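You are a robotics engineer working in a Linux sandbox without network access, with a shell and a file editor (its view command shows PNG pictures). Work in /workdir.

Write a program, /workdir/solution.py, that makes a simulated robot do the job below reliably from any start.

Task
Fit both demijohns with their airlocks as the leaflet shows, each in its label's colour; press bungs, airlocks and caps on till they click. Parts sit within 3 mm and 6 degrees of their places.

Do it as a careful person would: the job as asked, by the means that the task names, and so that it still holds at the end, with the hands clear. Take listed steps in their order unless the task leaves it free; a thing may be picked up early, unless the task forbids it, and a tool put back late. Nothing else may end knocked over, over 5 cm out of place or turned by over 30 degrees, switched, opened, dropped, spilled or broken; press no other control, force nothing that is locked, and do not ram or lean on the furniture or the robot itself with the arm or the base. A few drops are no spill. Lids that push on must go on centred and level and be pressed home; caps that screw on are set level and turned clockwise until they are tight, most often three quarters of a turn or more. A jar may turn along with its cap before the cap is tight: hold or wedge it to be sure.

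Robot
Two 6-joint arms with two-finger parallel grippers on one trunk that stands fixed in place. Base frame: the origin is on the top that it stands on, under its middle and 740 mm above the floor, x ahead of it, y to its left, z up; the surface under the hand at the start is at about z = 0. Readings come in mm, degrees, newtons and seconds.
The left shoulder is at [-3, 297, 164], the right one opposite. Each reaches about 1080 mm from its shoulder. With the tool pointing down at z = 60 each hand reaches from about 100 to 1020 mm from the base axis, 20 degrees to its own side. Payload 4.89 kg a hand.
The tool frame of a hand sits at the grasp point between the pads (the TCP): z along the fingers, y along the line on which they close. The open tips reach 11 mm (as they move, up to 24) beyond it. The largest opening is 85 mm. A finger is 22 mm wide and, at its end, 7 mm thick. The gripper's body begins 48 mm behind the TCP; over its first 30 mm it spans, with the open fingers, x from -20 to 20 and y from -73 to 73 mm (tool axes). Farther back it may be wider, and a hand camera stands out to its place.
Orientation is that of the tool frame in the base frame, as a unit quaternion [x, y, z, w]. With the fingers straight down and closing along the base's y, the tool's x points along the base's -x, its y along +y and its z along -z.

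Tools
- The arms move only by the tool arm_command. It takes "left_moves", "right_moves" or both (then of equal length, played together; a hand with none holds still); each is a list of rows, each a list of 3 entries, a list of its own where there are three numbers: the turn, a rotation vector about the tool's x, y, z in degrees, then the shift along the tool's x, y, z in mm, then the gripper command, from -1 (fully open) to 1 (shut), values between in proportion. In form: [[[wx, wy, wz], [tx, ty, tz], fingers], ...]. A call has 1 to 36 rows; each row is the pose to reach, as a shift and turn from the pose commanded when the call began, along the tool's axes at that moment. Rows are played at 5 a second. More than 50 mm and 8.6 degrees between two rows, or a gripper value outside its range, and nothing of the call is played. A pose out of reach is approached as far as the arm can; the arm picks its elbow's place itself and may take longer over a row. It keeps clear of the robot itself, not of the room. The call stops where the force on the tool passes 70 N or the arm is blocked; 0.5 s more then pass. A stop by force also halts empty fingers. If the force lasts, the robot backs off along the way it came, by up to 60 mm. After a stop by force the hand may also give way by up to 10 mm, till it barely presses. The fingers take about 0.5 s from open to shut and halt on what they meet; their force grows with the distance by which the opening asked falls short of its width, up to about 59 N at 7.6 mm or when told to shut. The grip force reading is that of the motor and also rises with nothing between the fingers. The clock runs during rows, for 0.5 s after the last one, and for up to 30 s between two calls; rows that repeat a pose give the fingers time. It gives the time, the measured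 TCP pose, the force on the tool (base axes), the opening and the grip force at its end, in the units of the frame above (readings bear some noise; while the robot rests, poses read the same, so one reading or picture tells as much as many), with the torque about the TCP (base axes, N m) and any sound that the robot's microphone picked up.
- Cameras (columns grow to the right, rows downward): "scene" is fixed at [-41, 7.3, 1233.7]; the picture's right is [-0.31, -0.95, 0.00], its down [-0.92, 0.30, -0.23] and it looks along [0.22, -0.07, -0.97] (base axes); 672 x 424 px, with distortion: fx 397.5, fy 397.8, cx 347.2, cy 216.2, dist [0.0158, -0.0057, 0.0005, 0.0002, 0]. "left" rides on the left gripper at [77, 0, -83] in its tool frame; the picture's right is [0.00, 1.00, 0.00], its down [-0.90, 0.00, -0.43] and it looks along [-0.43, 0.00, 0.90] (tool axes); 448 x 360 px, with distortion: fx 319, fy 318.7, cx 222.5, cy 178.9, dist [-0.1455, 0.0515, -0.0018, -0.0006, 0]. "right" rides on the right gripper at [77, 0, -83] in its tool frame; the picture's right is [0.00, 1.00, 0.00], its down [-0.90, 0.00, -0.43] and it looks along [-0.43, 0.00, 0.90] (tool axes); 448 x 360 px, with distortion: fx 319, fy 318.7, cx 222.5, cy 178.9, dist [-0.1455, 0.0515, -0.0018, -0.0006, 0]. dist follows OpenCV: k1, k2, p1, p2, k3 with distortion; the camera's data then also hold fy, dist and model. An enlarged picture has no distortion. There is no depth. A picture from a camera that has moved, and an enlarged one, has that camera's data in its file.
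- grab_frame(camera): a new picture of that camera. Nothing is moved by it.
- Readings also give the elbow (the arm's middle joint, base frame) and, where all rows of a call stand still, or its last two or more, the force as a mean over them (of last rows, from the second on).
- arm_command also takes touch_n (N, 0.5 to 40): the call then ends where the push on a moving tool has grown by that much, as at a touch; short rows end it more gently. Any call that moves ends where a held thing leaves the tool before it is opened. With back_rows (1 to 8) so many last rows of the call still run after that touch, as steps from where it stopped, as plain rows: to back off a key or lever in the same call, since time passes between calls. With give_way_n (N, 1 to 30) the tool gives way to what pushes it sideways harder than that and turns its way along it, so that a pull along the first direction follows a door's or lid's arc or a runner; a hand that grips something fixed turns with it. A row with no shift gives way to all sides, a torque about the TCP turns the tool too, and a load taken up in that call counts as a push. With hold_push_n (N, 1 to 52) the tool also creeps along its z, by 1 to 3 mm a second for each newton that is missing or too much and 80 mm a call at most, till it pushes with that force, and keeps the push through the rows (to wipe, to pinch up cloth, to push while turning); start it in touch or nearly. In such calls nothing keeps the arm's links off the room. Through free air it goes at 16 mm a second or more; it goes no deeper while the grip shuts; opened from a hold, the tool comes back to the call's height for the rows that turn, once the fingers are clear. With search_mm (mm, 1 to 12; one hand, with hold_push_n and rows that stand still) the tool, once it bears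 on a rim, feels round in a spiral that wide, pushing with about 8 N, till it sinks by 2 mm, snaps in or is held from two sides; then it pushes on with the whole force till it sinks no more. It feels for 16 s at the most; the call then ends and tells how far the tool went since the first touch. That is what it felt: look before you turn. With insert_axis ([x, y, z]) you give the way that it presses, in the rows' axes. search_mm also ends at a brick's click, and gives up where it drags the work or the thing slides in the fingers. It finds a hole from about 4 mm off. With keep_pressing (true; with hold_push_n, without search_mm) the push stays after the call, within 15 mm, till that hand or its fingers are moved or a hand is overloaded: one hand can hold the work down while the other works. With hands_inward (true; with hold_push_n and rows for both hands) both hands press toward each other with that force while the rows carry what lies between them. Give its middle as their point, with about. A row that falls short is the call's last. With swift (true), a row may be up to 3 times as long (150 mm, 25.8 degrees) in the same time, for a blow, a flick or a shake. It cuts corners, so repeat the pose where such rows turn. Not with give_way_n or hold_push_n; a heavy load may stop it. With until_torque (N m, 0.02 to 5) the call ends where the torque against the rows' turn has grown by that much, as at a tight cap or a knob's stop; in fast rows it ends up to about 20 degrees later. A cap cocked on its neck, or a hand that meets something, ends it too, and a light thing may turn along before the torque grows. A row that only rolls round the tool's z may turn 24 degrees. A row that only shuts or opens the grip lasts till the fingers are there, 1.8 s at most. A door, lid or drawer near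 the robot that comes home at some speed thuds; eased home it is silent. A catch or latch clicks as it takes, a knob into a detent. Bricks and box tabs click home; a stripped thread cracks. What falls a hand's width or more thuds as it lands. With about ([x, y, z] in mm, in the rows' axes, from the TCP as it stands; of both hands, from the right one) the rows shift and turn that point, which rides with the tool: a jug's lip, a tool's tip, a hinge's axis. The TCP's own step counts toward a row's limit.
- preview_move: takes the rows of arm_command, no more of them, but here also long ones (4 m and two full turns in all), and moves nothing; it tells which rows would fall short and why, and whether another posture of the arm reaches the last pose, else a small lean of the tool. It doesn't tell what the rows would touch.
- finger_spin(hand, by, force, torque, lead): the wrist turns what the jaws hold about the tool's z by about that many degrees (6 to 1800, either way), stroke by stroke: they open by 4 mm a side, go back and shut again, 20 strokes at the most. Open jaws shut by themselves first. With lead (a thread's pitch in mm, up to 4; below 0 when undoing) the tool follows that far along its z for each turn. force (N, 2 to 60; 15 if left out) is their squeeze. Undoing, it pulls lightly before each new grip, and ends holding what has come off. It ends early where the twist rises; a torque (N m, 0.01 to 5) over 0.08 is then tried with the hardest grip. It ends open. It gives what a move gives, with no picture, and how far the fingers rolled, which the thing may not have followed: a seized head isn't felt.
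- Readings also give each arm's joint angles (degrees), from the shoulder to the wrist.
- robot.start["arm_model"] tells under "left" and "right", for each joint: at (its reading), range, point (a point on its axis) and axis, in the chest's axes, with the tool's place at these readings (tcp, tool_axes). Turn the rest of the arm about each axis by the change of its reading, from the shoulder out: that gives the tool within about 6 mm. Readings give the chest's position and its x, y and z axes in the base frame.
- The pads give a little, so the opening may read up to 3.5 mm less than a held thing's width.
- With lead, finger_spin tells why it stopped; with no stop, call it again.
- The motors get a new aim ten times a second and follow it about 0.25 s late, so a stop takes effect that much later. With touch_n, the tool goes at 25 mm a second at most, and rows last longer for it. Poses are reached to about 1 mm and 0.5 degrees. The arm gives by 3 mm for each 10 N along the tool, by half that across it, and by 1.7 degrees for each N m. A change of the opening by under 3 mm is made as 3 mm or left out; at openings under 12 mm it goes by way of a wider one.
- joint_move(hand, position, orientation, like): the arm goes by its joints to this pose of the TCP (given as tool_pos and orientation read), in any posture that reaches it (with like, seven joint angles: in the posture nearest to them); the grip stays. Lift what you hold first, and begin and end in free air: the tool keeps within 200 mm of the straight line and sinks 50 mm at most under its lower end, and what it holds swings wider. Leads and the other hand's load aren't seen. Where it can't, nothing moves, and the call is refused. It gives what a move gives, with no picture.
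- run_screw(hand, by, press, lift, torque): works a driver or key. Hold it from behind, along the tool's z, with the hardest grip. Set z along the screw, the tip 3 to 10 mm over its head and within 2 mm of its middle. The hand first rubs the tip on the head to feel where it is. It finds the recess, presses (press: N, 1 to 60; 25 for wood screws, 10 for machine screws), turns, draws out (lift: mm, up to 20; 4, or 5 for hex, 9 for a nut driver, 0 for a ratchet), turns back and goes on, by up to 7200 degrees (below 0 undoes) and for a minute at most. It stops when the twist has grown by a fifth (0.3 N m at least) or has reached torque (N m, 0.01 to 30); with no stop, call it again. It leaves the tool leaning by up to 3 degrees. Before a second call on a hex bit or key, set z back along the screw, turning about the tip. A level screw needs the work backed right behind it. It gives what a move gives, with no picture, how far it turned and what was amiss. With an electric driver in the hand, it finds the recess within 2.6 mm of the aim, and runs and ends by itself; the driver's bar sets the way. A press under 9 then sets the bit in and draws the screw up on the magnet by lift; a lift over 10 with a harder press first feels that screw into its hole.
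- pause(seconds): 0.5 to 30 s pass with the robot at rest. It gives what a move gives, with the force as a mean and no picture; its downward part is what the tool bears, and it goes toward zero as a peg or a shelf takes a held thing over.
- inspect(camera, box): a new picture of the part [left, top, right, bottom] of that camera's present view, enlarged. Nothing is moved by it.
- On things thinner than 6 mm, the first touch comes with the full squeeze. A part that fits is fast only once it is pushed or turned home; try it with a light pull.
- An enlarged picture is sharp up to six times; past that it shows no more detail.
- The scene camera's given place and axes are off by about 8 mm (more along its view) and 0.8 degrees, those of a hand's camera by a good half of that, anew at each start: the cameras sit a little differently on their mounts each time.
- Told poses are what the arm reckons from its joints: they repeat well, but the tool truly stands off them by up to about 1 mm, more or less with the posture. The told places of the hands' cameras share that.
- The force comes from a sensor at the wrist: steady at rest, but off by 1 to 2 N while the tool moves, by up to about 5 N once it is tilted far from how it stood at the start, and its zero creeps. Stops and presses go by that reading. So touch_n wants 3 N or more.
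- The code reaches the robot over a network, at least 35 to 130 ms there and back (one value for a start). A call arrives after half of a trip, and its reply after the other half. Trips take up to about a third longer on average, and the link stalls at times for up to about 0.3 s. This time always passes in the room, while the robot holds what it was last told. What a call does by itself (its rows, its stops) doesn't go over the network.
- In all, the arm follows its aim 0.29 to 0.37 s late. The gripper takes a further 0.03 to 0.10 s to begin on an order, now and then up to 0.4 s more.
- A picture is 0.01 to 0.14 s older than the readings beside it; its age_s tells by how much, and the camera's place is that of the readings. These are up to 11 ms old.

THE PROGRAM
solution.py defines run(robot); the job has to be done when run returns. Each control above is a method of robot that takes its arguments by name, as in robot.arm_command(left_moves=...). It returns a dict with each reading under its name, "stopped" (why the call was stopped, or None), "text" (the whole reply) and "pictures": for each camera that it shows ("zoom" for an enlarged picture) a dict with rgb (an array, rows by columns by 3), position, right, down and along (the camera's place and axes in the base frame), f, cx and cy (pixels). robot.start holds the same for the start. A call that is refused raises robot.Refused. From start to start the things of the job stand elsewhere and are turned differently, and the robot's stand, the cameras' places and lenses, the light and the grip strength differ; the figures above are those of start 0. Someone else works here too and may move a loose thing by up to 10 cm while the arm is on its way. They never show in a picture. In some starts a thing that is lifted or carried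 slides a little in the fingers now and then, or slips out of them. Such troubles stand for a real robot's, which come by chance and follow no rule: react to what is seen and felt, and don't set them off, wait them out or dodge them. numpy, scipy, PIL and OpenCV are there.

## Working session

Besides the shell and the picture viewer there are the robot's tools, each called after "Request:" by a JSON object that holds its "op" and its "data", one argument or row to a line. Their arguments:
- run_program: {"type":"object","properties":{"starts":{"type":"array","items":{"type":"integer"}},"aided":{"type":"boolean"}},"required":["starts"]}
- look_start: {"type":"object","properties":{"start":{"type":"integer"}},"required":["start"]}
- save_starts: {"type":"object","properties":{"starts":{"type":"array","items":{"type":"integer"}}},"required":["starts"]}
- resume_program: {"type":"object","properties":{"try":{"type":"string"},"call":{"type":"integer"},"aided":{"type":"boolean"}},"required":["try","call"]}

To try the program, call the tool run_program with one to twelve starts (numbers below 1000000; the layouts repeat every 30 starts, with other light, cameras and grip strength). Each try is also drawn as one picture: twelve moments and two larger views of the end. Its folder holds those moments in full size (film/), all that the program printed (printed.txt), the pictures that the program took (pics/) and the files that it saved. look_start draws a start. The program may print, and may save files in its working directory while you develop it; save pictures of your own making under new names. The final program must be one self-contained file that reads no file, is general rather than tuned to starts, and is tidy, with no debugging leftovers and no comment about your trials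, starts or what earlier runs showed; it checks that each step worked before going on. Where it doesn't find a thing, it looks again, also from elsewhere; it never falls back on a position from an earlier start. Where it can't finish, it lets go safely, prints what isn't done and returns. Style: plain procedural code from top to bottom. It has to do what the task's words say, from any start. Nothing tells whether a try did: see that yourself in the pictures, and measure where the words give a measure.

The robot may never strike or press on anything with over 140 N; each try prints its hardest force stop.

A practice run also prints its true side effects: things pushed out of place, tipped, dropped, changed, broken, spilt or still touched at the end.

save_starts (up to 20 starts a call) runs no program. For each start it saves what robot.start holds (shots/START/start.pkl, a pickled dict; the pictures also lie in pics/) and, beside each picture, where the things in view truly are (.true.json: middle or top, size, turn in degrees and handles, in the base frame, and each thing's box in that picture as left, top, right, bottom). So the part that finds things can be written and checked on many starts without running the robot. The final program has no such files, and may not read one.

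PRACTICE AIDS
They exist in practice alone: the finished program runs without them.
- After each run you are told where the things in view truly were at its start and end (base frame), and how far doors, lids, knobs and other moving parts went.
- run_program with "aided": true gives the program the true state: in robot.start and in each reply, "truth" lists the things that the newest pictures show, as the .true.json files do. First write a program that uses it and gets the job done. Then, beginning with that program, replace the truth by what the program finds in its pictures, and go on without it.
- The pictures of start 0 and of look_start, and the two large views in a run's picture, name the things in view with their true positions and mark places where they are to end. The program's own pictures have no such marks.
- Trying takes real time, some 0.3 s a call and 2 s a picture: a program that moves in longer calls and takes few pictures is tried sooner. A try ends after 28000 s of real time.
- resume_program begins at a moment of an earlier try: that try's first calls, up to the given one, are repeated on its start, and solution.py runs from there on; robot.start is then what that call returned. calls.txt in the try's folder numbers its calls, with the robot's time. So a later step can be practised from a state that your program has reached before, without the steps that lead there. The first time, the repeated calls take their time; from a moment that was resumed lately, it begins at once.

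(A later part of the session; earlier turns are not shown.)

```bash
cd /workdir; python -c "
import numpy as np; print(f'{np.float64(1)>0:.2f}', f'{True:.2f}')"; cat src/p6_bench.py src/p7_search.py src/p8_grasp.py
```

```text
1.00 1.00


# ---------------------------------------------------------------- seeing the bench

BENCH_LOW, BENCH_HIGH = np.array([-70.0, -750.0]), np.array([840.0, 750.0])
NECK_TOP, NECK_SPACING, BOARD_HALF = 198.0, 170.0, (72, 170, 8)
BLOCKS = [{"half": (68, 32, 10), "holes": 36, "bore": 28}, {"half": (72, 40, 14), "holes": 38, "bore": 11}]
SHEET_FOOT, SHEET_TOP, EASEL_BACK, SHEET_HALF = np.array([0, -96.0, 0]), np.array([0, 40.0, 265]), 96.0, 210.0


def level_map(pictures, images, z, step, feature):
    """A feature of the pictures, laid onto the level z and averaged over those that show each spot."""
    grid = level_grid(BENCH_LOW, BENCH_HIGH, step, z)
    total, count = np.zeros((2,) + grid.shape[:2], np.float32)
    for picture, image in zip(pictures, images):
        pixels = project(picture, grid)
        shown = sample(finger_mask(picture), pixels) == 0
        total += shown * feature(np.nan_to_num(sample(image, pixels)))
        count += shown
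    return total / (count + 0.3)


def best_layout(marks, step, headings, combine):
    """The pose on the bench at which marks (map, x, y) together score highest, and that score."""
    best = (-np.inf, None)
    for heading in headings:
        axes = turn([0, 0, heading])
        moved = [cv2.warpAffine(values, np.c_[np.eye(2), -(axes @ [x, y, 0])[1::-1] / step], values.shape[::-1])
                 for values, x, y in marks]
        scores = combine(moved, axis=0)
        cell = np.unravel_index(np.argmax(scores), scores.shape)
        if scores[cell] > best[0]:
            best = (scores[cell], make_pose(axes, [*(BENCH_LOW + step * np.array(cell)), 0]))
    return best


def find_board(pictures):
    """The board that holds the demijohns, by its four bright bolts on dark wood."""
    def bolt(flat):
        around = cv2.morphologyEx(flat, cv2.MORPH_OPEN, disc(9))
        return cv2.GaussianBlur(np.clip(flat[..., 0] - around[..., 0], 0, 1.2), (0, 0), 1.2) * (around[..., 1] > 0)

    images = [np.dstack([np.log(p["rgb"][..., 2] + 8.0), colour_ratios(p["rgb"])[..., 1] + 0.3 - p["wood"][1]])
              for p in pictures]
    bolts = np.sqrt(level_map(pictures, images, 20, 2, bolt))
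    marks = [(bolts, x, y) for x in (-60, 60) for y in (-158, 158)]
    return best_layout(marks, 2, np.arange(-90, 90, 1.0), np.mean)


def find_block(pictures, block):
    """A loose block, by its two dark holes in pale wood."""
    def hole(flat):
        around = cv2.morphologyEx(flat[..., 0], cv2.MORPH_CLOSE, disc(block["bore"] / 2 + 5))
        coloured = cv2.dilate(flat[..., 1], disc(block["bore"] / 2 + 5)) > 0.6
        depth = np.clip(around - flat[..., 0], 0, 1.2) * (around > -0.6) * ~coloured
        spot = cv2.GaussianBlur(depth, (0, 0), block["bore"] / 8)
        return np.maximum(spot - 2 * cv2.blur(depth, (block["bore"] + 7,) * 2) * (block["bore"] < 20), 0)

    images = [np.dstack([colour_ratios(p["rgb"])[..., 2] - p["wood"][2], np.max(list(tints(p).values()), 0)])
              for p in pictures]
    holes = level_map(pictures, images, 2 * block["half"][2], 2, hole)
    return best_layout([(holes, x * block["holes"], 0) for x in (-1, 1)], 2, np.arange(0, 180, 3.0), np.min)


def find_easel(pictures):
    """The leaflet's easel, by its leaning white sheet."""
    images = [cv2.morphologyEx(tints(p)["white"], cv2.MORPH_CLOSE, disc(25)) for p in pictures]
    marks = []
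    for share in (0.03, 0.25, 0.5, 0.75, 0.97):
        _, y, z = SHEET_FOOT + share * (SHEET_TOP - SHEET_FOOT)
        paper = level_map(pictures, images, z, 6, lambda flat: 2 * flat - 1)
        across = np.linspace(-0.97, 0.97, 11) * SHEET_HALF
        marks += [(paper, x, y) for x in across]
        if share < 0.1:
            marks += [(-paper, x, y - 11) for x in across] + [(-paper, x * (SHEET_HALF + 7), y) for x in (-1, 1) * 3]
    return best_layout(marks, 6, np.arange(-170, -10, 2.0), np.mean)


def easel_solids(easel):
    top, solids = SHEET_TOP, [box(easel, [SHEET_HALF, EASEL_BACK, 3])]
    for foot, half in ((SHEET_FOOT, SHEET_HALF), (np.array([0, EASEL_BACK, 0]), SHEET_HALF)):
        lean = turn([-np.degrees(np.arctan2(top[1] - foot[1], top[2])), 0, 0])
        solids.append(box(easel @ make_pose(lean, (top + foot) / 2), [half + 8, 10, np.linalg.norm(top - foot) / 2 + 8]))
    return solids


def demijohn_solids(neck):
    foot = make_pose(np.eye(3), neck * [1, 1, 0])
    return [drum(foot, radius, 0, top) for radius, top in ((63, 116), (53, 132), (41, 147), (30, 162), (22, NECK_TOP))]


def hidden_mask(picture, solids):
    """The pixels that these solids, the arms and the fingers cover."""
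    mask = finger_mask(picture).astype(np.uint8)
    corners = np.array(list(itertools.product((-1, 1), repeat=3)))
    shapes = []
    for solid in solids + MAST:
        half = solid["half"] + 4
        local = corners * half if len(half) == 3 else np.vstack([RIM * half[0] + z * half[1] * UP for z in (-1, 1)])
        points = apply(solid["pose"], local)
        shapes.append(np.vstack([points + share * (np.roll(points, k, 0) - points)
                                 for share in (0.25, 0.5) for k in (0, 1, 2, 4, len(points) // 2)]))
    for hand, joints in zip(HANDS, picture["joints"]):
        rods = arm_rods(hand, joints) if hand != picture["hand"] else skeleton(hand, joints)[1].values()
        shapes += [np.vstack([end + (radius + 6) * RIM @ picture["pose"][:3, :3].T for end in np.linspace(a, b, 8)])
                   for a, b, radius in rods]
    for points in shapes:
        ahead = points[(points - picture["pose"][:3, 3]) @ picture["pose"][:3, 2] > 20]
        if len(ahead) > 2:
            fill_hull(mask, project(picture, ahead), 1)
    return mask > 0


def sightings(pictures, solids):
    """Red, green and white spots that may be parts, the likeliest first."""
    spots = []
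    for picture in pictures:
        shown = ~hidden_mask(picture, solids)
        for colour, tint in tints(picture).items():
            solid = cv2.morphologyEx((shown & (tint > 0.62)).astype(np.uint8), cv2.MORPH_OPEN, disc(3))
            count, labels, stats, middles = cv2.connectedComponentsWithStats(solid)
            for k in range(1, count):
                place = on_level(picture, middles[k], 28 if colour == "white" else 18)[0]
                area = stats[k, 4] * (np.linalg.norm(place - picture["pose"][:3, 3]) / picture["focal"][0]) ** 2
                on_bench = (place[:2] > BENCH_LOW).all() and (place[:2] < BENCH_HIGH).all()
                if on_bench and (170 if colour == "white" else 70) < area < 5000:
                    strength = min(area / 400, 1) * tint[labels == k].mean() ** 4 * (0.5 if colour == "white" else 1)
                    spots.append({"place": place, "colour": colour, "strength": strength})
    support = [sum(b["strength"] for b in spots if np.linalg.norm(a["place"] - b["place"]) < 18) for a in spots]
    return [spots[k] for k in np.argsort(support)[::-1]]


def circles_centre(picture, guess, inner, outer):
    """The spot near a guess, seen from above, round which edges run in circles of these radii; and how plainly."""
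    grey = cv2.GaussianBlur(np.log(picture["rgb"].sum(2, dtype=np.float32) + 24), (0, 0), 1.0)
    slope = np.dstack([cv2.Sobel(grey, cv2.CV_32F, 1, 0), cv2.Sobel(grey, cv2.CV_32F, 0, 1)])
    slope /= np.sqrt((slope ** 2).sum(2, keepdims=True) + 0.1 ** 2)
    rim = project(picture, guess + ring(72)) - project(picture, guess)
    for reach, step in ((9, 0.4), (0.6, 0.1)):
        middles = guess + level_grid([-reach] * 2, [reach + 0.01] * 2, step, 0).reshape(-1, 3)
        pixels = project(picture, middles)[:, None, None] + np.arange(inner, outer, step + 0.1)[:, None, None] * rim
        outward = (np.nan_to_num(sample(slope, pixels)) * unit(rim)).sum(-1)
        scores = (outward.mean(2) ** 2).mean(1)
        guess = middles[np.argmax(scores)]
    return guess, scores.max()


def label_tints(picture, neck):
    """How much strong red and green, in mm2, the near side of a demijohn shows."""
    outward = ring(180)
    outward = outward[outward @ unit((picture["pose"][:3, 3] - neck) * [1, 1, 0]) > 0.35]
    points = neck * [1, 1, 0] + 60.5 * outward[:, None] + np.arange(40, 105)[:, None] * UP
    warm, yellow, _ = np.moveaxis(sample(colour_ratios(picture["rgb"]) - picture["wood"], project(picture, points)), -1, 0)
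    return 2.1 * np.array([((warm > 0.85) & (yellow > -0.4)).sum(), ((warm < -0.55) & (yellow > -0.2)).sum()])


# ---------------------------------------------------------------- finding things

SURVEY = np.array([[-14.0, -2, 80, 53, 96, -13], [25, -14, 100, 65, 111, -63], [27, -9, 91, 100, 99, -154],
                   [37, -10, 93, 71, 80, 36], [7, -38, 104, 65, 66, 97]])
UNSEEN = box(make_pose(np.eye(3), [530, 100, 0]), [350, 600, 275])
STEPS = ("bung", "airlock", "cup", "cap")
SEATS = {"bung": -1.0, "airlock": 31.0, "cup": 43.0, "cap": 68.0}
AIRLOCK_RIM = 70.0
TOP_CIRCLES = {None: (0, 15, 22.5), "bung": (14, 19, 22), "airlock": (70, 15, 19), "cup": (70, 15, 19)}


def seat_pose(neck, kind):
    return make_pose(np.eye(3), neck + SEATS[kind] * UP)


def part_solids(kind, pose):
    return [drum(pose, *hull) for hull in HULLS[kind]]


def standing_solids(job):
    fitted = [solid for colour, neck in job["necks"].items() for kind in job["fitted"][colour]
              for solid in part_solids(kind, seat_pose(neck, kind))]
    return job["tall"] + fitted


def known_solids(job):
    loose = [solid for part in job["parts"] for solid in part_solids(part["kind"], part["pose"])]
    wall = box(make_pose(np.eye(3), [job["wall"] + 500, 0, 0]), [500, 2000, 2000])
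    return standing_solids(job) + job["low"] + loose + [wall]


def eyes_round(place, distance, elevations, headings=range(0, 360, 30)):
    return np.array([place + turn([0, 0, heading]) @ turn([0, -elevation, 0]) @ [distance, 0, 0]
                     for elevation in elevations for heading in headings])


def blocked_share(eye, place, solids, rods):
    """The share of the lines of sight to a place that run through solids or rods."""
    ends = place + np.vstack([18 * ring(8), [[0, 0, 0]] * 2])
    lines = (eye + np.linspace(0.08, 0.95, 40)[:, None, None] * (ends - eye)).reshape(-1, 3)
    gaps = [solid_distance(solid, lines) for solid in solids]
    gaps += [rod_distance(a, b, lines[None])[0] - radius for a, b, radius in rods]
    return (np.min(gaps, 0).reshape(40, -1).min(0) < 0).mean()


def look_at(job, place, eyes, size, hands=HANDS, dislike=0.0):
    """An enlarged picture of a place from one of the eyes, or None if none of them can be reached."""
    solids, options = standing_solids(job) + job["low"] + MAST, []
    rolls = [make_pose(turn([0, 0, roll]), [0, 0, 0]) for roll in range(0, 360, 30)]
    for hand in hands:
        other = other_hand(hand)
        blocked = np.array([blocked_share(eye, place, solids, arm_rods(other, PARKED)) for eye in eyes])
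        to_tool = np.linalg.inv(job["mount"][hand] @ job["fix"][hand])
        joints = joints_for(hand, [pose_along(eye, place - eye) @ roll @ to_tool for eye in eyes for roll in rolls])
        room, own = checker(job, hand, 85, other_joints=PARKED, floor=60)(joints)
        costs = (joint_cost(joints, joints_now(job, hand)) + joint_cost(joints_now(job, other), PARKED)
                 + np.repeat(500 * blocked + dislike, len(rolls)) + job["rng"].uniform(0, 15, len(joints)))
        usable = (room > 20) & (own > 8) & np.repeat(blocked < 0.55, len(rolls))
        options += [(costs[k], hand, joints[k], eyes[k // len(rolls)]) for k in np.flatnonzero(usable)]
    options = [(hand, joints) for _, hand, joints, eye in sorted(options, key=lambda option: option[0])[:40]
               if blocked_share(eye, place, [], skeleton(hand, joints)[1].values()) == 0]
    for hand, joints in options[::3][:4]:
        job["opening"][hand] = 85
        if reach(job, hand, joints):
            return zoom_on(job, hand, place, size)
    return None


def survey(job, hand, spread):
    """Pictures of the bench from above; spread varies the places that they are taken from."""
    pictures = []
    job["opening"][hand] = 85
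    for joints in SURVEY:
        choices = joints + spread * job["rng"].normal(0, [1, 1, 1, 1, 1, 5], (30, 6))
        room, own = checker(job, hand, 85, other_joints=PARKED)(choices)
        if reach(job, hand, choices[np.argmax(np.minimum(np.minimum(room, own), 15))]):
            pictures.append(take(job, hand))
    return pictures


def learn_bench(job):
    """Calibrates both hand cameras and finds the board, the easel and the blocks; False without the board."""
    pictures = {hand: [] for hand in HANDS}
    for spread in (0, 6, 9):
        fixes = []
        for hand in HANDS:
            pictures[hand] += survey(job, hand, spread)
            if not pictures[hand]:
                return False
            fixes.append(calibrate(pictures[hand]))
            job["fix"][hand] = np.eye(4) if fixes[-1] is None else fixes[-1]
            job["wood"][hand] = np.median([colour_ratios(p["rgb"])[:200] for p in pictures[hand]], axis=(0, 1, 2))
        views = [dict(p, pose=p["told"] @ job["fix"][h], wood=job["wood"][h]) for h in HANDS for p in pictures[h]]
        board_score, board = find_board(views)
        easel_score, easel = find_easel(views)
        if board_score > 0.5 and easel_score > 0.25 and all(fix is not None for fix in fixes):
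            break
    if board_score < 0.5:
        return False
    job["unlabelled"] = [apply(board, [0, side * NECK_SPACING / 2, NECK_TOP]) for side in (1, -1)]
    job["tall"] = [solid for neck in job["unlabelled"] for solid in demijohn_solids(neck)] + easel_solids(easel)
    job["tall"].append(box(shifted(board, 40 * UP), [22, 30, 40]))
    job["board"] = box(shifted(board, BOARD_HALF[2] * UP), BOARD_HALF)
    note_loose_things(job, views)
    return True


def note_loose_things(job, pictures):
    job["low"] = [job["board"]]
    for block in BLOCKS:
        score, pose = find_block(pictures, block)
        if score > 0.35:
            job["low"].append(box(shifted(pose, block["half"][2] * UP), block["half"]))
    job["spots"] = sightings(pictures, standing_solids(job))


def read_labels(job):
    """Tells the demijohns apart by the colours of their labels; False if they can't be read."""
    areas = np.zeros((2, 2))
    for heading in (180, 130, 230, 70, 290, 0):
        for k, neck in enumerate(job["unlabelled"]):
            place = neck * [1, 1, 0] + turn([0, 0, heading]) @ [68, 0, 70]
            picture = look_at(job, place, eyes_round(place, 280, (45, 55), heading + np.array([-25, 0, 25])), 150)
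            if picture is not None:
                areas[k] += label_tints(picture, neck)
        straight, crossed = areas[0, 0] + areas[1, 1], areas[0, 1] + areas[1, 0]
        if max(straight, crossed) > 3 * min(straight, crossed) + 150:
            job["necks"] = dict(zip(COLOURS, job["unlabelled"][::1 if straight > crossed else -1]))
            return True
    return False


def look_down(job, place, hands):
< truncated lines 291-387 >
...f pictures else None
    job["spots"] = [other for other in job["spots"] if other is not spot and not (part is None and same_spot(other, spot))]
    if part is None:
        job["barren"].append(spot)
    else:
        alike = known_parts(job, part["kind"], part["colour"])
        for old in alike[:-1] if part["kind"] == "cup" else alike:
            forget(job, old)
        if part["kind"] in ("cup", "cap"):
            find_mouth(job, part, pictures)
        job["parts"].append(part)
        job["wall"] = max(job["wall"], outline_points(part["kind"], part["pose"])[:, 0].max())


def same_spot(a, b):
    return a["colour"] == b["colour"] and np.linalg.norm(a["place"] - b["place"]) < 18


def known_parts(job, kind, colour):
    return [part for part in job["parts"] if part["kind"] == kind and part["colour"] in (colour, None)]


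def forget(job, part):
    job["parts"] = [other for other in job["parts"] if other is not part]


def examine_spots(job, wanted, limit):
    """Goes through the likeliest spots that no known part accounts for, till the wanted (kind, colour) are known."""
    for _ in range(limit):
        missing = [(kind, colour) for kind, colour in wanted
                   if len(known_parts(job, kind, colour)) < (wanted.count((kind, colour)) if colour is None else 1)]
        colours = {colour for _, colour in missing} | {"white" for kind, _ in missing if kind in ("airlock", "cup")}
        known = [solid for part in job["parts"] for solid in part_solids(part["kind"], part["pose"])]
        spots = [spot for spot in job["spots"] if spot["colour"] in colours
                 and all(solid_distance(solid, spot["place"]) > 10 for solid in known)]
        if not spots:
            return
        examine(job, min(spots, key=lambda spot: sum(same_spot(spot, other) for other in job["barren"])))


def named(kind, colour):
    """A part's kind and its own colour; the cups have none."""
    return kind, None if kind == "cup" else colour


def search(job, kind, colour, near):
    """The known parts of a kind; while there is none, looks round a place if one is given, then all over the bench."""
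    if near is not None and not known_parts(job, kind, colour):
        place, pictures = np.array([near[0], near[1], 20.0]), []
        eyes = eyes_round(place, 430, (60, 75, 88))
        for _ in range(2):
            picture = look_at(job, place, eyes, 1000)
            if picture is not None:
                pictures.append(picture)
                eyes = eyes[np.linalg.norm(eyes - picture["pose"][:3, 3], axis=1) > 170]
        job["spots"] = sightings(pictures, standing_solids(job))
        examine_spots(job, [named(kind, colour)], 2)
    for spread in (0, 6, 9, 12):
        if not known_parts(job, kind, colour):
            note_loose_things(job, [picture for hand in HANDS for picture in survey(job, hand, spread)])
            examine_spots(job, [named(kind, colour)], 5)
    return known_parts(job, kind, colour)


# ---------------------------------------------------------------- choosing a grip
# A grip is the part's pose in the tool frame: the fingers close across the part's axis. A grip's rule gives
# span: where along its axis the part is held; within: the stretch of that axis that the fingers keep to;
# hold: the length of contact that is wanted; pitch: the handiest angle between the fingers and the axis.
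# An airlock that lies hard against something is fetched out by its stem, and a cup by its two ends.

ANYWHERE = (-99, 99)
SEAT_RULES = {
    "bung": {"kind": "bung", "width": 42, "squeeze": 32, "span": (1, 14), "within": (2.5, 99), "hold": 11, "pitch": 0},
    "airlock": {"kind": "airlock", "width": 36, "squeeze": 29, "span": (3, 38), "within": (-2, 99), "hold": 20, "pitch": -45},
    "cup": {"kind": "cup", "width": 21, "squeeze": 15, "span": (-18, 17.5), "within": (4, 99), "hold": 6, "pitch": 0},
    "cap": {"kind": "cap", "width": 42, "squeeze": 35, "span": (-6, 5.5), "within": (-40, 99), "hold": 9, "pitch": 0},
}
STEM_RULE = {"kind": "airlock", "width": 10, "squeeze": 3, "span": (-35, -18), "within": (-99, -18.5), "hold": 12}
END_RULE = {"kind": "cup", "width": 36, "squeeze": 31}
END_GRIPS = [(np.array([make_pose(turn([side, 0, 0]), [0, 0, z]) for z in (15, 17, 19, 21)]), np.array([10, 12, 14, 18]))
             for side in (90, -90)]
SPARE_TILTS = {"bung": (0, 59, 90, 180), "airlock": (90, 120), "cup": (0, 90, 125), "cap": (0, 90, 180)}
LEAST_ROOM = -3
FINGERS_DOWN = np.diag([-1.0, 1, -1])
PARKS = np.array([PARKED, [60, -20, 45, 25, 90, 0], [-60, -20, 45, 25, 90, 0], [-100, -20, 45, 25, 90, 0]])
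SPINS = np.array([make_pose(turn([0, 0, angle]), [0, 0, 0]) for angle in range(0, 360, 15)])


def fingertips(width):
    """The corners of the fingers' ends in the tool frame."""
    return np.array([(x, y * (width / 2 + 7), tip_reach(width) - back)
                     for x in (-11, 11) for y in (-1, 1) for back in (0, 30)])


def grips_at(rule, pitch):
    """The sound grips at a pitch and their costs, the best first."""
    axes, tip = turn([0, 180 - pitch, 0]), tip_reach(rule["width"])
    origins = level_grid([-45, -25], [45.1, 65], 1.5, 0).reshape(-1, 3)[:, [0, 2, 1]]
    line = origins[:, None] + np.arange(*rule["span"], 0.5)[:, None] * axes[:, 2]
    contact = np.min([0.5 * ((np.abs(p[..., 0]) < 10.5) & (p[..., 2] < tip) & (p[..., 2] > tip - 30)).sum(1)
                      for p in (line - 1.5 * axes[:, 0], line, line + 1.5 * axes[:, 0])], 0)
    corners = fingertips(rule["width"]) @ axes[:, 2] - (origins @ axes[:, 2])[:, None]
    off_middle = np.abs(([0, 0, tip - 8] - origins) @ axes[:, 0])
    costs = 20 * np.maximum(1 - contact / rule["hold"], 0) + 0.25 * off_middle
    if rule is SEAT_RULES[rule["kind"]]:
        costs += ((0.6 if rule["kind"] == "cup" else 0.05) * (rule["span"][1] - corners.min(1))
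                  + abs(pitch - rule["pitch"]) / 8 + 10 * (rule["kind"] == "airlock" and 0 < pitch < 75))
    sound = np.flatnonzero((corners.min(1) >= rule["within"][0]) & (corners.max(1) <= rule["within"][1])
                           & (contact >= max(4, 0.4 * rule["hold"])))
    sound = sound[np.argsort(costs[sound])]
    return np.array([make_pose(axes, origin) for origin in origins[sound]]).reshape(-1, 4, 4), costs[sound]


def load_of(hold):
    """A held part as balls in the tool frame."""
    return np.array([[*apply(hold["grip"], [0, 0, z]), radius + 2] for radius, low, high in HULLS[hold["rule"]["kind"]]
                     for z in np.linspace(low + 4, high - 4, 3)])


def tools_round(pose, grip):
    """The tool poses, all round its axis, that hold a part at this pose."""
    return pose @ SPINS @ np.linalg.inv(grip)


def bench_path(tool):
    """From clear above the bench down to a tool pose on it."""
    return [shifted(tool, up * UP - back * tool[:3, 2]) for up, back in ((70, 45), (50, 22), (30, 0), (14, 0), (0, 0))]


def seat_path(tool):
    return [shifted(tool, up * UP) for up in (75, 50, 25, 12)]


def over_bench(tools, rule, gap):
    """Which tool poses point down enough, with their fingertips at least a gap above the bench."""
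    tips = tools[..., 2, :3] @ fingertips(rule["width"]).T + tools[..., 2, 3:]
    return (tips.min(-1) > gap) & (tools[..., 2, 2] < -0.4) & (np.abs(tools[..., 2, 1]) < 0.75)


def tightness(room):
    return 1.2 * np.maximum(12 - room, 0) + 6 * np.maximum(2 - room, 0)


def path_costs(job, hand, paths, opening, load, other_joints, least, slack=12):
    """A cost for each path of tool poses, the higher the less room it has; infinite under the least room."""
    if not len(paths):
        return np.zeros(0)
    joints = joints_for(hand, paths)
    check = checker(job, hand, opening, None, other_joints, -12, slack)
    room, own = (values.reshape(len(paths), -1).min(1) for values in check(joints))
    joints = joints.reshape(len(paths), -1, 6)
    costs = tightness(room) + 0.5 * np.maximum(15 - own, 0) + np.abs(joints[:, 0, 4] - 90) / 30
    costs[(room < least) | (own < 1) | (np.abs(np.diff(joints, axis=1)).max((1, 2)) > 25)] = np.inf
    usable = np.flatnonzero(np.isfinite(costs))
    if len(usable):
        costs[usable[checker(job, hand, opening, load, other_joints)(joints[usable, 0])[0] < 6]] = np.inf
    return costs


def seat_options(job, hold, seat):
    """The tool poses that bring a held part to its seat, with their costs."""
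    tools, width = tools_round(seat, hold["grip"]), hold["rule"]["width"]
    if hold["rule"]["kind"] == "cup":
        rim = seat[2, 3] - SEATS["cup"] + AIRLOCK_RIM
        tools[:, 2, 3] += rim - apply(tools[0], fingertips(width))[:, 2].min()
    paths = [seat_path(tool) for tool in tools]
    costs = path_costs(job, hold["hand"], paths, width + 12, load_of(hold), hold["other_joints"], 4, slack=32)
    return [(cost, tool) for cost, tool in zip(costs, tools) if np.isfinite(cost)]


def spare_place(job, hand):
    """An open place on the bench within easy reach of this hand."""
    places = level_grid([200, -480], [560, 481], 20, 10).reshape(-1, 3)
    room = np.min([solid_distance(solid, places) for solid in known_solids(job) + MAST], 0)
    handy = np.linalg.norm(places[:, :2] - [450, 300 if hand == "left" else -300], axis=1)
    return places[np.argmax(np.minimum(room, 110) - 0.12 * handy)]


def bench_options(job, hold, tools, toll):
    """Those of these tool poses on the bench that the loaded hand can get to, with their costs."""
    paths, width = [bench_path(tool) for tool in tools], hold["rule"]["width"]
    costs = path_costs(job, hold["hand"], paths, width + 12, load_of(hold), hold["other_joints"], 2)
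    return [(cost + toll, tool) for cost, tool in zip(costs, tools) if np.isfinite(cost)]


def spare_options(job, hold):
    """The tool poses that lay a held part down at a spare place so that it rests, with their costs."""
    place, rule, options = spare_place(job, hold["hand"]), hold["rule"], []
    for rank, tilt in enumerate(SPARE_TILTS[rule["kind"]]):
        tools = np.vstack([tools_round(resting(rule["kind"], place, tilt, heading), hold["grip"])
                           for heading in (range(0, 360, 30) if tilt % 180 else [0])])
        options += bench_options(job, hold, tools[over_bench(tools, rule, -1.5) & (np.abs(tools[:, 2, 1]) < 0.1)], 15 * rank)
    return options


def upright_options(job, hold):
    """The tool poses, fingers down, that bring a held part down to a spare place however it is held, with their costs."""
    depth = max(outline_points(hold["rule"]["kind"], hold["grip"])[:, 2].max(), tip_reach(hold["rule"]["width"]))
    tool = make_pose(FINGERS_DOWN, spare_place(job, hold["hand"]) * [1, 1, 0] + depth * UP)
    return bench_options(job, hold, tool @ SPINS, 0)


def hand_room(tools, opening, solids):
    """The room that the front of the hand has at each of these tool poses."""
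    balls = hand_balls(opening)
    points = balls[:, :3] @ tools[:, :3, :3].transpose(0, 2, 1) + tools[:, None, :3, 3]
    room = points[..., 2].min(1) + 8
    for solid in solids:
        near = np.linalg.norm(points - solid["pose"][:3, 3], axis=2) < np.linalg.norm(solid["half"]) + balls[:, 3] + 12
        gaps = np.full(near.shape, 12.0)
        gaps[near] = solid_distance(solid, points[near]) - np.broadcast_to(balls[:, 3], near.shape)[near]
        room = np.minimum(room, gaps.min(1))
    return room


def ways_to_take(job, pose, rule):
    """Ways for a hand to take a part at this pose, whatever its arm has to do, the best first."""
    solids, ways = known_solids(job) + MAST, []
    for grips, costs in END_GRIPS if rule is END_RULE else [grips_at(rule, pitch) for pitch in range(-165, 181, 15)]:
        all_tools = pose @ SPINS[:, None] @ np.linalg.inv(grips)
        for tools, usable in zip(all_tools, over_bench(all_tools, rule, 1.5)):
            best, way, rows = np.inf, None, np.flatnonzero(usable)
            for some, (spare, toll) in itertools.product((rows[:6], rows[6::2]), ((20, 0), (10, 4), (5, 8))):
                if len(some) and costs[some[0]] + toll < best:
                    room = hand_room(tools[some], rule["width"] + spare, solids)
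                    total = np.where(room > LEAST_ROOM, costs[some] + toll + tightness(room), np.inf)
                    if total.min() < best:
                        best, k = total.min(), some[np.argmin(total)]
                        way = {"rule": rule, "grip": grips[k], "tool": tools[k], "opening": rule["width"] + spare,
                               "cost": costs[k] + toll}
            if way is not None:
                awkward = 6 * (1 + way["tool"][2, 2]) + 25 * abs(way["tool"][2, 1])
                ways.append((best + awkward, dict(way, cost=way["cost"] + awkward)))
    return [way for _, way in sorted(ways, key=lambda entry: entry[0])]


def failure_toll(plan, failed):
    """What a plan costs the more for being like one that has failed."""
    distance, angle = apart(plan["tool"], failed["tool"])
    return (30 * (plan["hand"] == failed["hand"] and distance < 15 and angle < 25)
            + 15 * (plan["rule"] == failed["rule"] and distance < 40))


def plan_pick(job, ways, goal_options, other_joints, limit):
    """The best of these ways with a hand that can also take the part on to a goal; None if all cost over the limit."""
    best, goals = None, {}
    for way, hand in itertools.product(ways, HANDS):
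        plan, tool = dict(way, hand=hand, other_joints=other_joints), way["tool"]
        plan["cost"] += sum(failure_toll(plan, failed) for failed in job["failed"])
        plan["cost"] += joint_cost(joints_for(hand, tool)[0], joints_now(job, hand)) / 100
        if plan["cost"] < limit:
            plan["cost"] += path_costs(job, hand, [bench_path(tool)], way["opening"], load_of(way), other_joints, LEAST_ROOM)[0]
        if plan["cost"] < limit:
            key = hand, way["grip"].tobytes()
            if key not in goals:
                goals[key] = min([cost for cost, _ in goal_options(plan)], default=np.inf)
            plan["cost"] += goals[key]
        if plan["cost"] < limit:
            best, limit = plan, plan["cost"]
    return best


def choose_plan(job, part, seat):
    """How to take a part: straight to its seat if that goes well, else to lay it down better first; or None."""
    rule, best, limit = SEAT_RULES[part["kind"]], None, np.inf
    for rule in [rule, dict(rule, within=ANYWHERE)] + [r for r in (STEM_RULE, END_RULE) if r["kind"] == part["kind"]]:
        direct = rule is SEAT_RULES[part["kind"]]
        ways = ways_to_take(job, part["pose"], rule) if limit > 40 else []
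        for park in PARKS:
            toll = 30 * (not direct) + 8 * (park[0] != PARKED[0])
            plan = plan_pick(job, ways, lambda hold: seat_options(job, hold, seat) if direct else spare_options(job, hold),
                             park, limit - toll)
            if plan is not None:
                best, limit = dict(plan, direct=direct), plan["cost"] + toll
            if limit < 35:
                break
    return best
```

Request:
{"op": "run_program", "data": {
  "starts": [146,93,94,95,96,97,98,99,100,101,102,114],
  "aided": true
}}

```text
start 146: the program ran to its end; ended at 1142 s after 391 calls; force stops 0; side effects: sr green lid on the floor; picture: runs/036_start146/film.png
truly, at the start (base frame, mm): bubble cup middle [313.0, 360.0, 18.0], turned -34.0 degrees; bubble cup middle [421.0, 165.0, 18.0], turned -28.0 degrees; red bung middle [422.0, 476.0, 15.0], turned 63.0 degrees; red airlock middle [493.0, -74.0, 18.0], turned 152.0 degrees; red airlock cap middle [113.0, -221.0, 6.0], turned -66.0 degrees; green bung middle [423.0, 251.0, 15.0], turned -114.0 degrees; green airlock middle [114.0, 10.0, 18.0], turned -113.0 degrees; green airlock cap middle [162.0, -357.0, 6.0], turned -125.0 degrees; airlock leaflet middle [625.0, 417.0, 133.0], turned -105.0 degrees; bung block middle [310.0, 290.0, 10.0], turned -90.0 degrees
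truly, at the end (base frame, mm): bubble cup middle [320.0, -55.0, 241.0], turned -120.0 degrees; bubble cup middle [482.0, 103.0, 11.0], turned -135.0 degrees; red bung middle [320.0, 115.0, 197.0], turned -1.0 degrees; red airlock middle [320.0, 115.0, 229.0], turned -101.0 degrees; red airlock cap middle [320.0, 115.0, 266.0], turned 92.0 degrees; green bung middle [320.0, -55.0, 197.0], turned -157.0 degrees; green airlock middle [320.0, -55.0, 229.0], turned -12.0 degrees; airlock leaflet middle [625.0, 417.0, 133.0], turned -105.0 degrees
Not done: cap on the green demijohn
calls 391 pics 136 cpu 104 clock 1142.2

start 93: the program ran to its end; ended at 1259 s after 427 calls; force stops 0; side effects: sr green lid on the floor; picture: runs/036_start93/film.png
truly, at the start (base frame, mm): bubble cup middle [177.0, 234.0, 18.0], turned -120.0 degrees; bubble cup middle [168.0, 77.0, 18.0], turned 132.0 degrees; red bung middle [256.0, 427.0, 15.0], turned 114.0 degrees; red airlock middle [383.0, -160.0, 21.0], turned -138.0 degrees; red airlock cap middle [378.0, -372.0, 6.0], turned 165.0 degrees; green bung middle [210.0, 161.0, 15.0], turned -8.0 degrees; green airlock middle [201.0, -11.0, 18.0], turned -15.0 degrees; green airlock cap middle [203.0, -373.0, 6.0], turned 53.0 degrees; airlock leaflet middle [601.0, 317.0, 133.0], turned -69.0 degrees
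truly, at the end (base frame, mm): bubble cup middle [319.0, 116.0, 241.0], turned -106.0 degrees; bubble cup middle [320.0, -55.0, 241.0], turned 124.0 degrees; red bung middle [320.0, 115.0, 197.0], turned 45.0 degrees; red airlock middle [320.0, 115.0, 229.0], turned -60.0 degrees; red airlock cap middle [320.0, 115.0, 266.0], turned 156.0 degrees; green bung middle [320.0, -55.0, 197.0], turned -26.0 degrees; green airlock middle [320.0, -55.0, 229.0], turned -46.0 degrees
Not done: cap on the green demijohn
calls 427 pics 150 cpu 138 clock 1258.5

start 94: the program ran to its end; ended at 1490 s after 499 calls; force stops 0; side effects: none; picture: runs/036_start94/film.png
truly, at the start (base frame, mm): bubble cup middle [186.0, 213.0, 18.0], turned 138.0 degrees; bubble cup middle [453.0, 261.0, 18.0], turned -94.0 degrees; red bung middle [409.0, 430.0, 15.0], turned 78.0 degrees; red airlock middle [449.0, -174.0, 18.0], turned -19.0 degrees; red airlock cap middle [318.0, -323.0, 6.0], turned -140.0 degrees; green bung middle [272.0, 393.0, 15.0], turned -16.0 degrees; green airlock cap middle [196.0, -77.0, 6.0], turned 31.0 degrees; airlock leaflet middle [586.0, 306.0, 133.0], turned -91.0 degrees; bung block middle [310.0, 290.0, 10.0], turned -90.0 degrees; airlock block middle [310.0, -230.0, 14.0], turned -90.0 degrees
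truly, at the end (base frame, mm): bubble cup middle [-19.0, 331.0, 11.0], turned -125.0 degrees; bubble cup middle [321.0, -55.0, 241.0], turned 14.0 degrees; red bung middle [320.0, 115.0, 197.0], turned 22.0 degrees; red airlock middle [320.0, 115.0, 229.0], turned -123.0 degrees; red airlock cap middle [320.0, 115.0, 266.0], turned -80.0 degrees; green bung middle [320.0, -55.0, 197.0], turned -51.0 degrees; green airlock middle [320.0, -55.0, 229.0], turned -129.0 degrees; green airlock cap middle [320.0, -55.0, 266.0], turned -122.0 degrees
Both demijohns are fitted.
calls 499 pics 172 cpu 164 clock 1490.3

start 95: the program ran to its end; ended at 942 s after 329 calls; force stops 0; side effects: none; picture: runs/036_start95/film.png
truly, at the start (base frame, mm): bubble cup middle [250.0, 384.0, 18.0], turned -176.0 degrees; bubble cup middle [230.0, 427.0, 18.0], turned 51.0 degrees; red bung middle [441.0, 244.0, 15.0], turned -108.0 degrees; red airlock middle [206.0, -330.0, 18.0], turned 49.0 degrees; red airlock cap middle [438.0, -46.0, 6.0], turned 53.0 degrees; green bung middle [468.0, 36.0, 15.0], turned -158.0 degrees; green airlock middle [313.0, -339.0, 18.0], turned 133.0 degrees; green airlock cap middle [200.0, 53.0, 6.0], turned 38.0 degrees; airlock leaflet middle [659.0, 313.0, 133.0], turned -81.0 degrees; bung block middle [310.0, 290.0, 10.0], turned -90.0 degrees; airlock block middle [310.0, -230.0, 14.0], turned -90.0 degrees
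truly, at the end (base frame, mm): bubble cup middle [321.0, -55.0, 241.0], turned -101.0 degrees; bubble cup middle [320.0, 115.0, 241.0], turned -163.0 degrees; red bung middle [320.0, 115.0, 197.0], turned -105.0 degrees; red airlock middle [320.0, 115.0, 229.0], turned -120.0 degrees; red airlock cap middle [320.0, 115.0, 266.0], turned 70.0 degrees; green bung middle [320.0, -55.0, 197.0], turned -159.0 degrees; green airlock middle [320.0, -55.0, 229.0], turned -72.0 degrees; green airlock cap middle [320.0, -55.0, 266.0], turned 41.0 degrees
Both demijohns are fitted.
calls 329 pics 107 cpu 105 clock 941.5

start 96: the program ran to its end; ended at 887 s after 320 calls; force stops 0; side effects: none; picture: runs/036_start96/film.png
truly, at the start (base frame, mm): bubble cup middle [221.0, 90.0, 18.0], turned -120.0 degrees; bubble cup middle [284.0, 300.0, 18.0], turned -71.0 degrees; red bung middle [294.0, 368.0, 15.0], turned 158.0 degrees; red airlock middle [128.0, -67.0, 18.0], turned 24.0 degrees; red airlock cap middle [446.0, -394.0, 6.0], turned -40.0 degrees; green bung middle [118.0, 167.0, 15.0], turned -139.0 degrees; green airlock cap middle [295.0, -419.0, 6.0], turned -104.0 degrees; airlock leaflet middle [632.0, 348.0, 133.0], turned -73.0 degrees; airlock block middle [310.0, -330.0, 14.0], turned -90.0 degrees; bung block middle [310.0, 190.0, 10.0], turned -90.0 degrees
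truly, at the end (base frame, mm): bubble cup middle [319.0, 15.0, 241.0], turned -123.0 degrees; bubble cup middle [322.0, -153.0, 241.0], turned -123.0 degrees; red bung middle [320.0, 15.0, 197.0], turned 140.0 degrees; red airlock middle [320.0, 15.0, 229.0], turned -50.0 degrees; red airlock cap middle [320.0, 15.0, 266.0], turned 15.0 degrees; green bung middle [320.0, -155.0, 197.0], turned -151.0 degrees; green airlock middle [320.0, -155.0, 229.0], turned -31.0 degrees; green airlock cap middle [324.0, -146.0, 266.0], turned -146.0 degrees
Both demijohns are fitted.
calls 320 pics 96 cpu 84 clock 887.4

start 97: the program ran to its end; ended at 1091 s after 387 calls; force stops 0; side effects: none; picture: runs/036_start97/film.png
truly, at the start (base frame, mm): bubble cup middle [406.0, 362.0, 18.0], turned -166.0 degrees; bubble cup middle [397.0, 161.0, 18.0], turned 76.0 degrees; red bung middle [458.0, 137.0, 15.0], turned -56.0 degrees; red airlock middle [415.0, -101.0, 21.0], turned 54.0 degrees; red airlock cap middle [348.0, -416.0, 6.0], turned -128.0 degrees; green bung middle [265.0, 327.0, 15.0], turned 24.0 degrees; green airlock middle [491.0, -385.0, 18.0], turned 141.0 degrees; green airlock cap middle [147.0, -245.0, 6.0], turned 138.0 degrees; airlock block middle [310.0, -280.0, 14.0], turned -90.0 degrees; bung block middle [310.0, 240.0, 10.0], turned -90.0 degrees; airlock leaflet middle [626.0, 362.0, 133.0], turned -84.0 degrees
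truly, at the end (base frame, mm): bubble cup middle [321.0, -105.0, 241.0], turned -31.0 degrees; bubble cup middle [320.0, 66.0, 241.0], turned -166.0 degrees; red bung middle [320.0, 65.0, 197.0], turned -46.0 degrees; red airlock middle [320.0, 65.0, 229.0], turned -131.0 degrees; red airlock cap middle [320.0, 65.0, 266.0], turned -81.0 degrees; green bung middle [320.0, -105.0, 197.0], turned 70.0 degrees; green airlock middle [320.0, -105.0, 229.0], turned -152.0 degrees; green airlock cap middle [320.0, -105.0, 266.0], turned -131.0 degrees
Both demijohns are fitted.
calls 387 pics 131 cpu 114 clock 1091.2

start 98: the program ran to its end; ended at 1484 s after 499 calls; force stops 0; side effects: none; picture: runs/036_start98/film.png
truly, at the start (base frame, mm): bubble cup middle [271.0, 298.0, 18.0], turned 88.0 degrees; bubble cup middle [400.0, 261.0, 18.0], turned 97.0 degrees; red bung middle [115.0, 281.0, 15.0], turned -54.0 degrees; red airlock middle [156.0, -237.0, 18.0], turned -83.0 degrees; red airlock cap middle [443.0, -401.0, 6.0], turned 128.0 degrees; green bung middle [192.0, -108.0, 15.0], turned 83.0 degrees; green airlock middle [280.0, -261.0, 18.0], turned -174.0 degrees; airlock leaflet middle [578.0, 214.0, 133.0], turned -86.0 degrees; airlock block middle [310.0, -330.0, 14.0], turned -90.0 degrees; bung block middle [310.0, 190.0, 10.0], turned -90.0 degrees
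truly, at the end (base frame, mm): bubble cup middle [433.0, -102.0, 11.0], turned -11.0 degrees; bubble cup middle [320.0, 15.0, 241.0], turned 45.0 degrees; red bung middle [320.0, 15.0, 197.0], turned 156.0 degrees; red airlock middle [320.0, 15.0, 229.0], turned 155.0 degrees; red airlock cap middle [320.0, 15.0, 266.0], turned 178.0 degrees; green bung middle [320.0, -155.0, 197.0], turned 89.0 degrees; green airlock middle [320.0, -155.0, 229.0], turned -59.0 degrees; green airlock cap middle [221.0, -451.0, 6.0], turned 34.0 degrees
Not done: cup on the green demijohn, cap on the green demijohn
calls 499 pics 191 cpu 192 clock 1483.7

start 99: the program did not end by itself; ended at 633 s after 257 calls; force stops 0; side effects: sr red bung on the floor; sr float2 is still touched; picture: runs/036_start99/film.png
truly, at the start (base frame, mm): bubble cup middle [243.0, 220.0, 18.0], turned 107.0 degrees; bubble cup middle [336.0, 480.0, 18.0], turned -161.0 degrees; red bung middle [143.0, 214.0, 15.0], turned 37.0 degrees; red airlock middle [291.0, -334.0, 18.0], turned -11.0 degrees; red airlock cap middle [490.0, -236.0, 6.0], turned 12.0 degrees; green bung middle [435.0, 352.0, 15.0], turned 59.0 degrees; green airlock middle [450.0, -176.0, 18.0], turned -178.0 degrees; airlock leaflet middle [615.0, 384.0, 133.0], turned -101.0 degrees; bung block middle [310.0, 290.0, 10.0], turned -90.0 degrees; airlock block middle [310.0, -230.0, 14.0], turned -90.0 degrees
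truly, at the end (base frame, mm): bubble cup middle [244.0, 220.0, 18.0], turned 104.0 degrees; bubble cup middle [320.0, -54.0, 293.0], turned 118.0 degrees; red airlock middle [291.0, -334.0, 18.0], turned -11.0 degrees; red airlock cap middle [490.0, -236.0, 6.0], turned 12.0 degrees; green bung middle [320.0, -55.0, 197.0], turned 1.0 degrees; green airlock middle [320.0, -55.0, 229.0], turned -129.0 degrees; green airlock cap middle [72.0, -184.0, 6.0], turned 136.0 degrees; airlock block middle [310.0, -230.0, 14.0], turned -90.0 degrees

start 100: the program ran to its end; ended at 1143 s after 357 calls; force stops 0; side effects: sr green lock is still touched; picture: runs/036_start100/film.png
truly, at the start (base frame, mm): bubble cup middle [210.0, 110.0, 18.0], turned -74.0 degrees; bubble cup middle [167.0, 278.0, 18.0], turned -49.0 degrees; red bung middle [288.0, 313.0, 15.0], turned -63.0 degrees; red airlock middle [71.0, -286.0, 18.0], turned -84.0 degrees; red airlock cap middle [502.0, -120.0, 6.0], turned 60.0 degrees; green bung middle [466.0, 4.0, 15.0], turned -101.0 degrees; green airlock middle [199.0, -216.0, 18.0], turned 12.0 degrees; green airlock cap middle [438.0, -329.0, 6.0], turned -165.0 degrees; airlock leaflet middle [565.0, 365.0, 133.0], turned -102.0 degrees; airlock block middle [310.0, -330.0, 14.0], turned -90.0 degrees; bung block middle [310.0, 190.0, 10.0], turned -90.0 degrees
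truly, at the end (base frame, mm): bubble cup middle [319.0, 15.0, 241.0], turned -75.0 degrees; bubble cup middle [167.0, 278.0, 18.0], turned -49.0 degrees; red bung middle [320.0, 15.0, 197.0], turned -119.0 degrees; red airlock middle [320.0, 15.0, 229.0], turned -31.0 degrees; red airlock cap middle [320.0, 15.0, 266.0], turned 56.0 degrees; green bung middle [320.0, -155.0, 197.0], turned -105.0 degrees; green airlock middle [88.0, 324.0, 18.0], turned -79.0 degrees; green airlock cap middle [438.0, -329.0, 6.0], turned -165.0 degrees; airlock leaflet middle [565.0, 365.0, 133.0], turned -102.0 degrees
Not done: airlock on the green demijohn, cup on the green demijohn, cap on the green demijohn
calls 357 pics 137 cpu 221 clock 1142.9

start 101: the simulator could not run this start; take another

start 102: the program did not end by itself; ended at 564 s after 208 calls; force stops 0; side effects: none; picture: runs/036_start102/film.png
truly, at the start (base frame, mm): bubble cup middle [167.0, 150.0, 18.0], turned 2.0 degrees; bubble cup middle [140.0, 215.0, 18.0], turned -16.0 degrees; red bung middle [315.0, 450.0, 15.0], turned -178.0 degrees; red airlock middle [357.0, -411.0, 18.0], turned -20.0 degrees; red airlock cap middle [565.0, -293.0, 6.0], turned -153.0 degrees; green bung middle [227.0, 197.0, 16.0], turned 149.0 degrees; green airlock middle [97.0, -265.0, 18.0], turned -72.0 degrees; green airlock cap middle [446.0, -245.0, 6.0], turned 151.0 degrees; airlock leaflet middle [521.0, 356.0, 133.0], turned -83.0 degrees; airlock block middle [310.0, -230.0, 14.0], turned -90.0 degrees; bung block middle [310.0, 290.0, 10.0], turned -90.0 degrees
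truly, at the end (base frame, mm): bubble cup middle [167.0, 150.0, 18.0], turned 2.0 degrees; bubble cup middle [140.0, 215.0, 18.0], turned -16.0 degrees; red bung middle [400.0, 427.0, 15.0], turned 6.0 degrees; red airlock middle [357.0, -411.0, 18.0], turned -20.0 degrees; red airlock cap middle [565.0, -293.0, 6.0], turned -153.0 degrees; green bung middle [227.0, 197.0, 16.0], turned 149.0 degrees; green airlock middle [97.0, -265.0, 18.0], turned -72.0 degrees; green airlock cap middle [446.0, -245.0, 6.0], turned 151.0 degrees; airlock block middle [310.0, -230.0, 14.0], turned -90.0 degrees; airlock leaflet middle [521.0, 356.0, 133.0], turned -83.0 degrees

start 114: the program ran to its end; ended at 1224 s after 380 calls; force stops 0; side effects: none; picture: runs/036_start114/film.png
truly, at the start (base frame, mm): bubble cup middle [308.0, 449.0, 18.0], turned 38.0 degrees; red bung middle [474.0, 302.0, 15.0], turned 163.0 degrees; red airlock middle [165.0, -307.0, 18.0], turned -20.0 degrees; red airlock cap middle [404.0, -428.0, 6.0], turned -18.0 degrees; green bung middle [233.0, 395.0, 15.0], turned 92.0 degrees; green airlock middle [285.0, -171.0, 18.0], turned 175.0 degrees; green airlock cap middle [138.0, -13.0, 6.0], turned 144.0 degrees; airlock leaflet middle [643.0, 404.0, 133.0], turned -86.0 degrees; bung block middle [310.0, 290.0, 10.0], turned -90.0 degrees
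truly, at the end (base frame, mm): bubble cup middle [182.0, -111.0, 11.0], turned -174.0 degrees; bubble cup middle [320.0, 115.0, 241.0], turned -35.0 degrees; red bung middle [320.0, 115.0, 197.0], turned 165.0 degrees; red airlock middle [320.0, 115.0, 229.0], turned -126.0 degrees; red airlock cap middle [320.0, 115.0, 266.0], turned 42.0 degrees; green bung middle [320.0, -55.0, 197.0], turned -128.0 degrees; green airlock middle [284.0, -169.0, 18.0], turned 83.0 degrees; green airlock cap middle [134.0, -17.0, 6.0], turned 143.0 degrees
Not done: airlock on the green demijohn, cup on the green demijohn, cap on the green demijohn
calls 380 pics 137 cpu 185 clock 1223.7
```

```bash
cd /workdir; for s in 99 102; do echo "=== $s"; ls runs/036_start$s; cat runs/036_start$s/printed.txt | tail -15 | cut -c1-200; tail -14 runs/036_start$s/log.txt | sed -E 's/ +/ /g' | cut -c1-170; tail -3 runs/036_start$s/calls.txt | cut -c1-200; done
```

```text
=== 99
calls.txt
film
film.png
log.txt
pics
printed.txt
solution.py
[ 589.1] fit === green airlock True #240 cpu 3.4
[ 589.1] fit > green cup
[ 589.1] choose_plan left w21 cost 5.7 direct True grip [ 0. 0. 35.] pitch 0.0 open 41 lean 0 park -35.0 #240 cpu 1.4
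[ 597.7] still_there True [244.1 220.2 18. ] tilt 0 hd 0 m 1.14/429 err [1.1 0.2 0. ] Ttilt 0 #243 cpu 0.0
[ 603.2] still_there True [243.7 220.8 18. ] tilt 0 hd 0 m 1.09/443 err [0.7 0.8 0. ] Ttilt 0 #245 cpu 0.0
[ 605.4] set_fingers GRIP 15 w 20.7 gf 35.8 #246 cpu 0.0
[ 609.4] !! call 247 ['heard: thud']
[ 609.4] FORCED DROP cup lift 9 10 [244.1 220.2 168. ] w 14.8
[ 609.4] follow SHORT [ 0.7 0.3 -0.5] [-0.4, -0.3, -2.0] #247 cpu 0.0
[ 610.5] pick_up NONE #248 cpu 0.1
[ 610.5] choose_plan left w21 cost 5.3 direct True grip [ 0. 0. 35.] pitch 0.0 open 41 lean 0 park -35.0 #248 cpu 0.5
[ 614.0] still_there True [335.8 480.6 18. ] tilt 0 hd 0 m 1.13/428 err [-0.2 0.6 0. ] Ttilt 0 #250 cpu 0.0
[ 619.6] still_there True [335.6 480.7 18. ] tilt 0 hd 0 m 1.14/445 err [-0.4 0.7 0. ] Ttilt 0 #252 cpu 0.3
[ 622.2] set_fingers GRIP 15 w 20.7 gf 35.9 #253 cpu 0.1
255 629.4 s arm_command
256 630.5 s arm_command
257 633.3 s arm_command
=== 102
calls.txt
film
film.png
log.txt
pics
printed.txt
solution.py
[ 353.7] find_mouth [ 565.6 -293.2 6. ] tilt 0 hd 0 err [ 0.6 -0.2 0. ] Ttilt 0 votes [0.18, 0.22] #127 cpu 0.0
[ 405.9] note_loose_things spots 89 #149 cpu 1.3
[ 417.6] recognise red cap [401.6 426.4 20.1] tilt 109 hd -64 m [95. 84.] err [-163.4 719.4 14.1] Ttilt 0 #154 cpu 1.2
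[ 426.7] find_mouth [401.6 426.4 20.1] tilt 71 hd 116 err [-163.4 719.4 14.1] Ttilt 0 votes [0.0, 0.0, 0.01, -0.16] #158 cpu 0.2
[ 437.8] recognise red cap [ 565.9 -292.6 6. ] tilt 0 hd 0 m [92. 93.] err [0.9 0.4 0. ] Ttilt 0 #163 cpu 1.0
[ 437.8] find_mouth [ 565.9 -292.6 6. ] tilt 0 hd 0 err [0.9 0.4 0. ] Ttilt 0 votes [0.23, 0.22] #163 cpu 0.0
[ 451.8] recognise red cap [393. 428.3 21. ] tilt 90 hd 178 m [74. 81.] err [-172. 721.3 15. ] Ttilt 0 #167 cpu 1.3
[ 459.0] look_at NONE [393. 428.3 21. ] #169 cpu 0.1
[ 459.0] find_mouth [393. 428.3 21. ] tilt 90 hd 178 err [-172. 721.3 15. ] Ttilt 0 votes [0.0, 0.0, 0.07] #169 cpu 0.1
[ 469.7] recognise red cap [ 565.1 -292.2 6. ] tilt 0 hd 0 m [92. 93.] err [0.1 0.8 0. ] Ttilt 0 #173 cpu 1.0
[ 469.7] find_mouth [ 565.1 -292.2 6. ] tilt 0 hd 0 err [0.1 0.8 0. ] Ttilt 0 votes [0.14, 0.24] #173 cpu 0.0
[ 485.5] recognise red cap [398.5 429.1 21. ] tilt 90 hd 124 m [97. 66.] err [-166.5 722.1 15. ] Ttilt 0 #177 cpu 1.3
[ 496.5] find_mouth [398.5 429.1 21. ] tilt 90 hd 124 err [-166.5 722.1 15. ] Ttilt 0 votes [0.0, 0.0, 0.08, -0.07] #181 cpu 0.2
[ 552.5] note_loose_things spots 75 #204 cpu 1.3
206 557.8 s inspect
207 564.0 s arm_command
208 564.3 s inspect
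```

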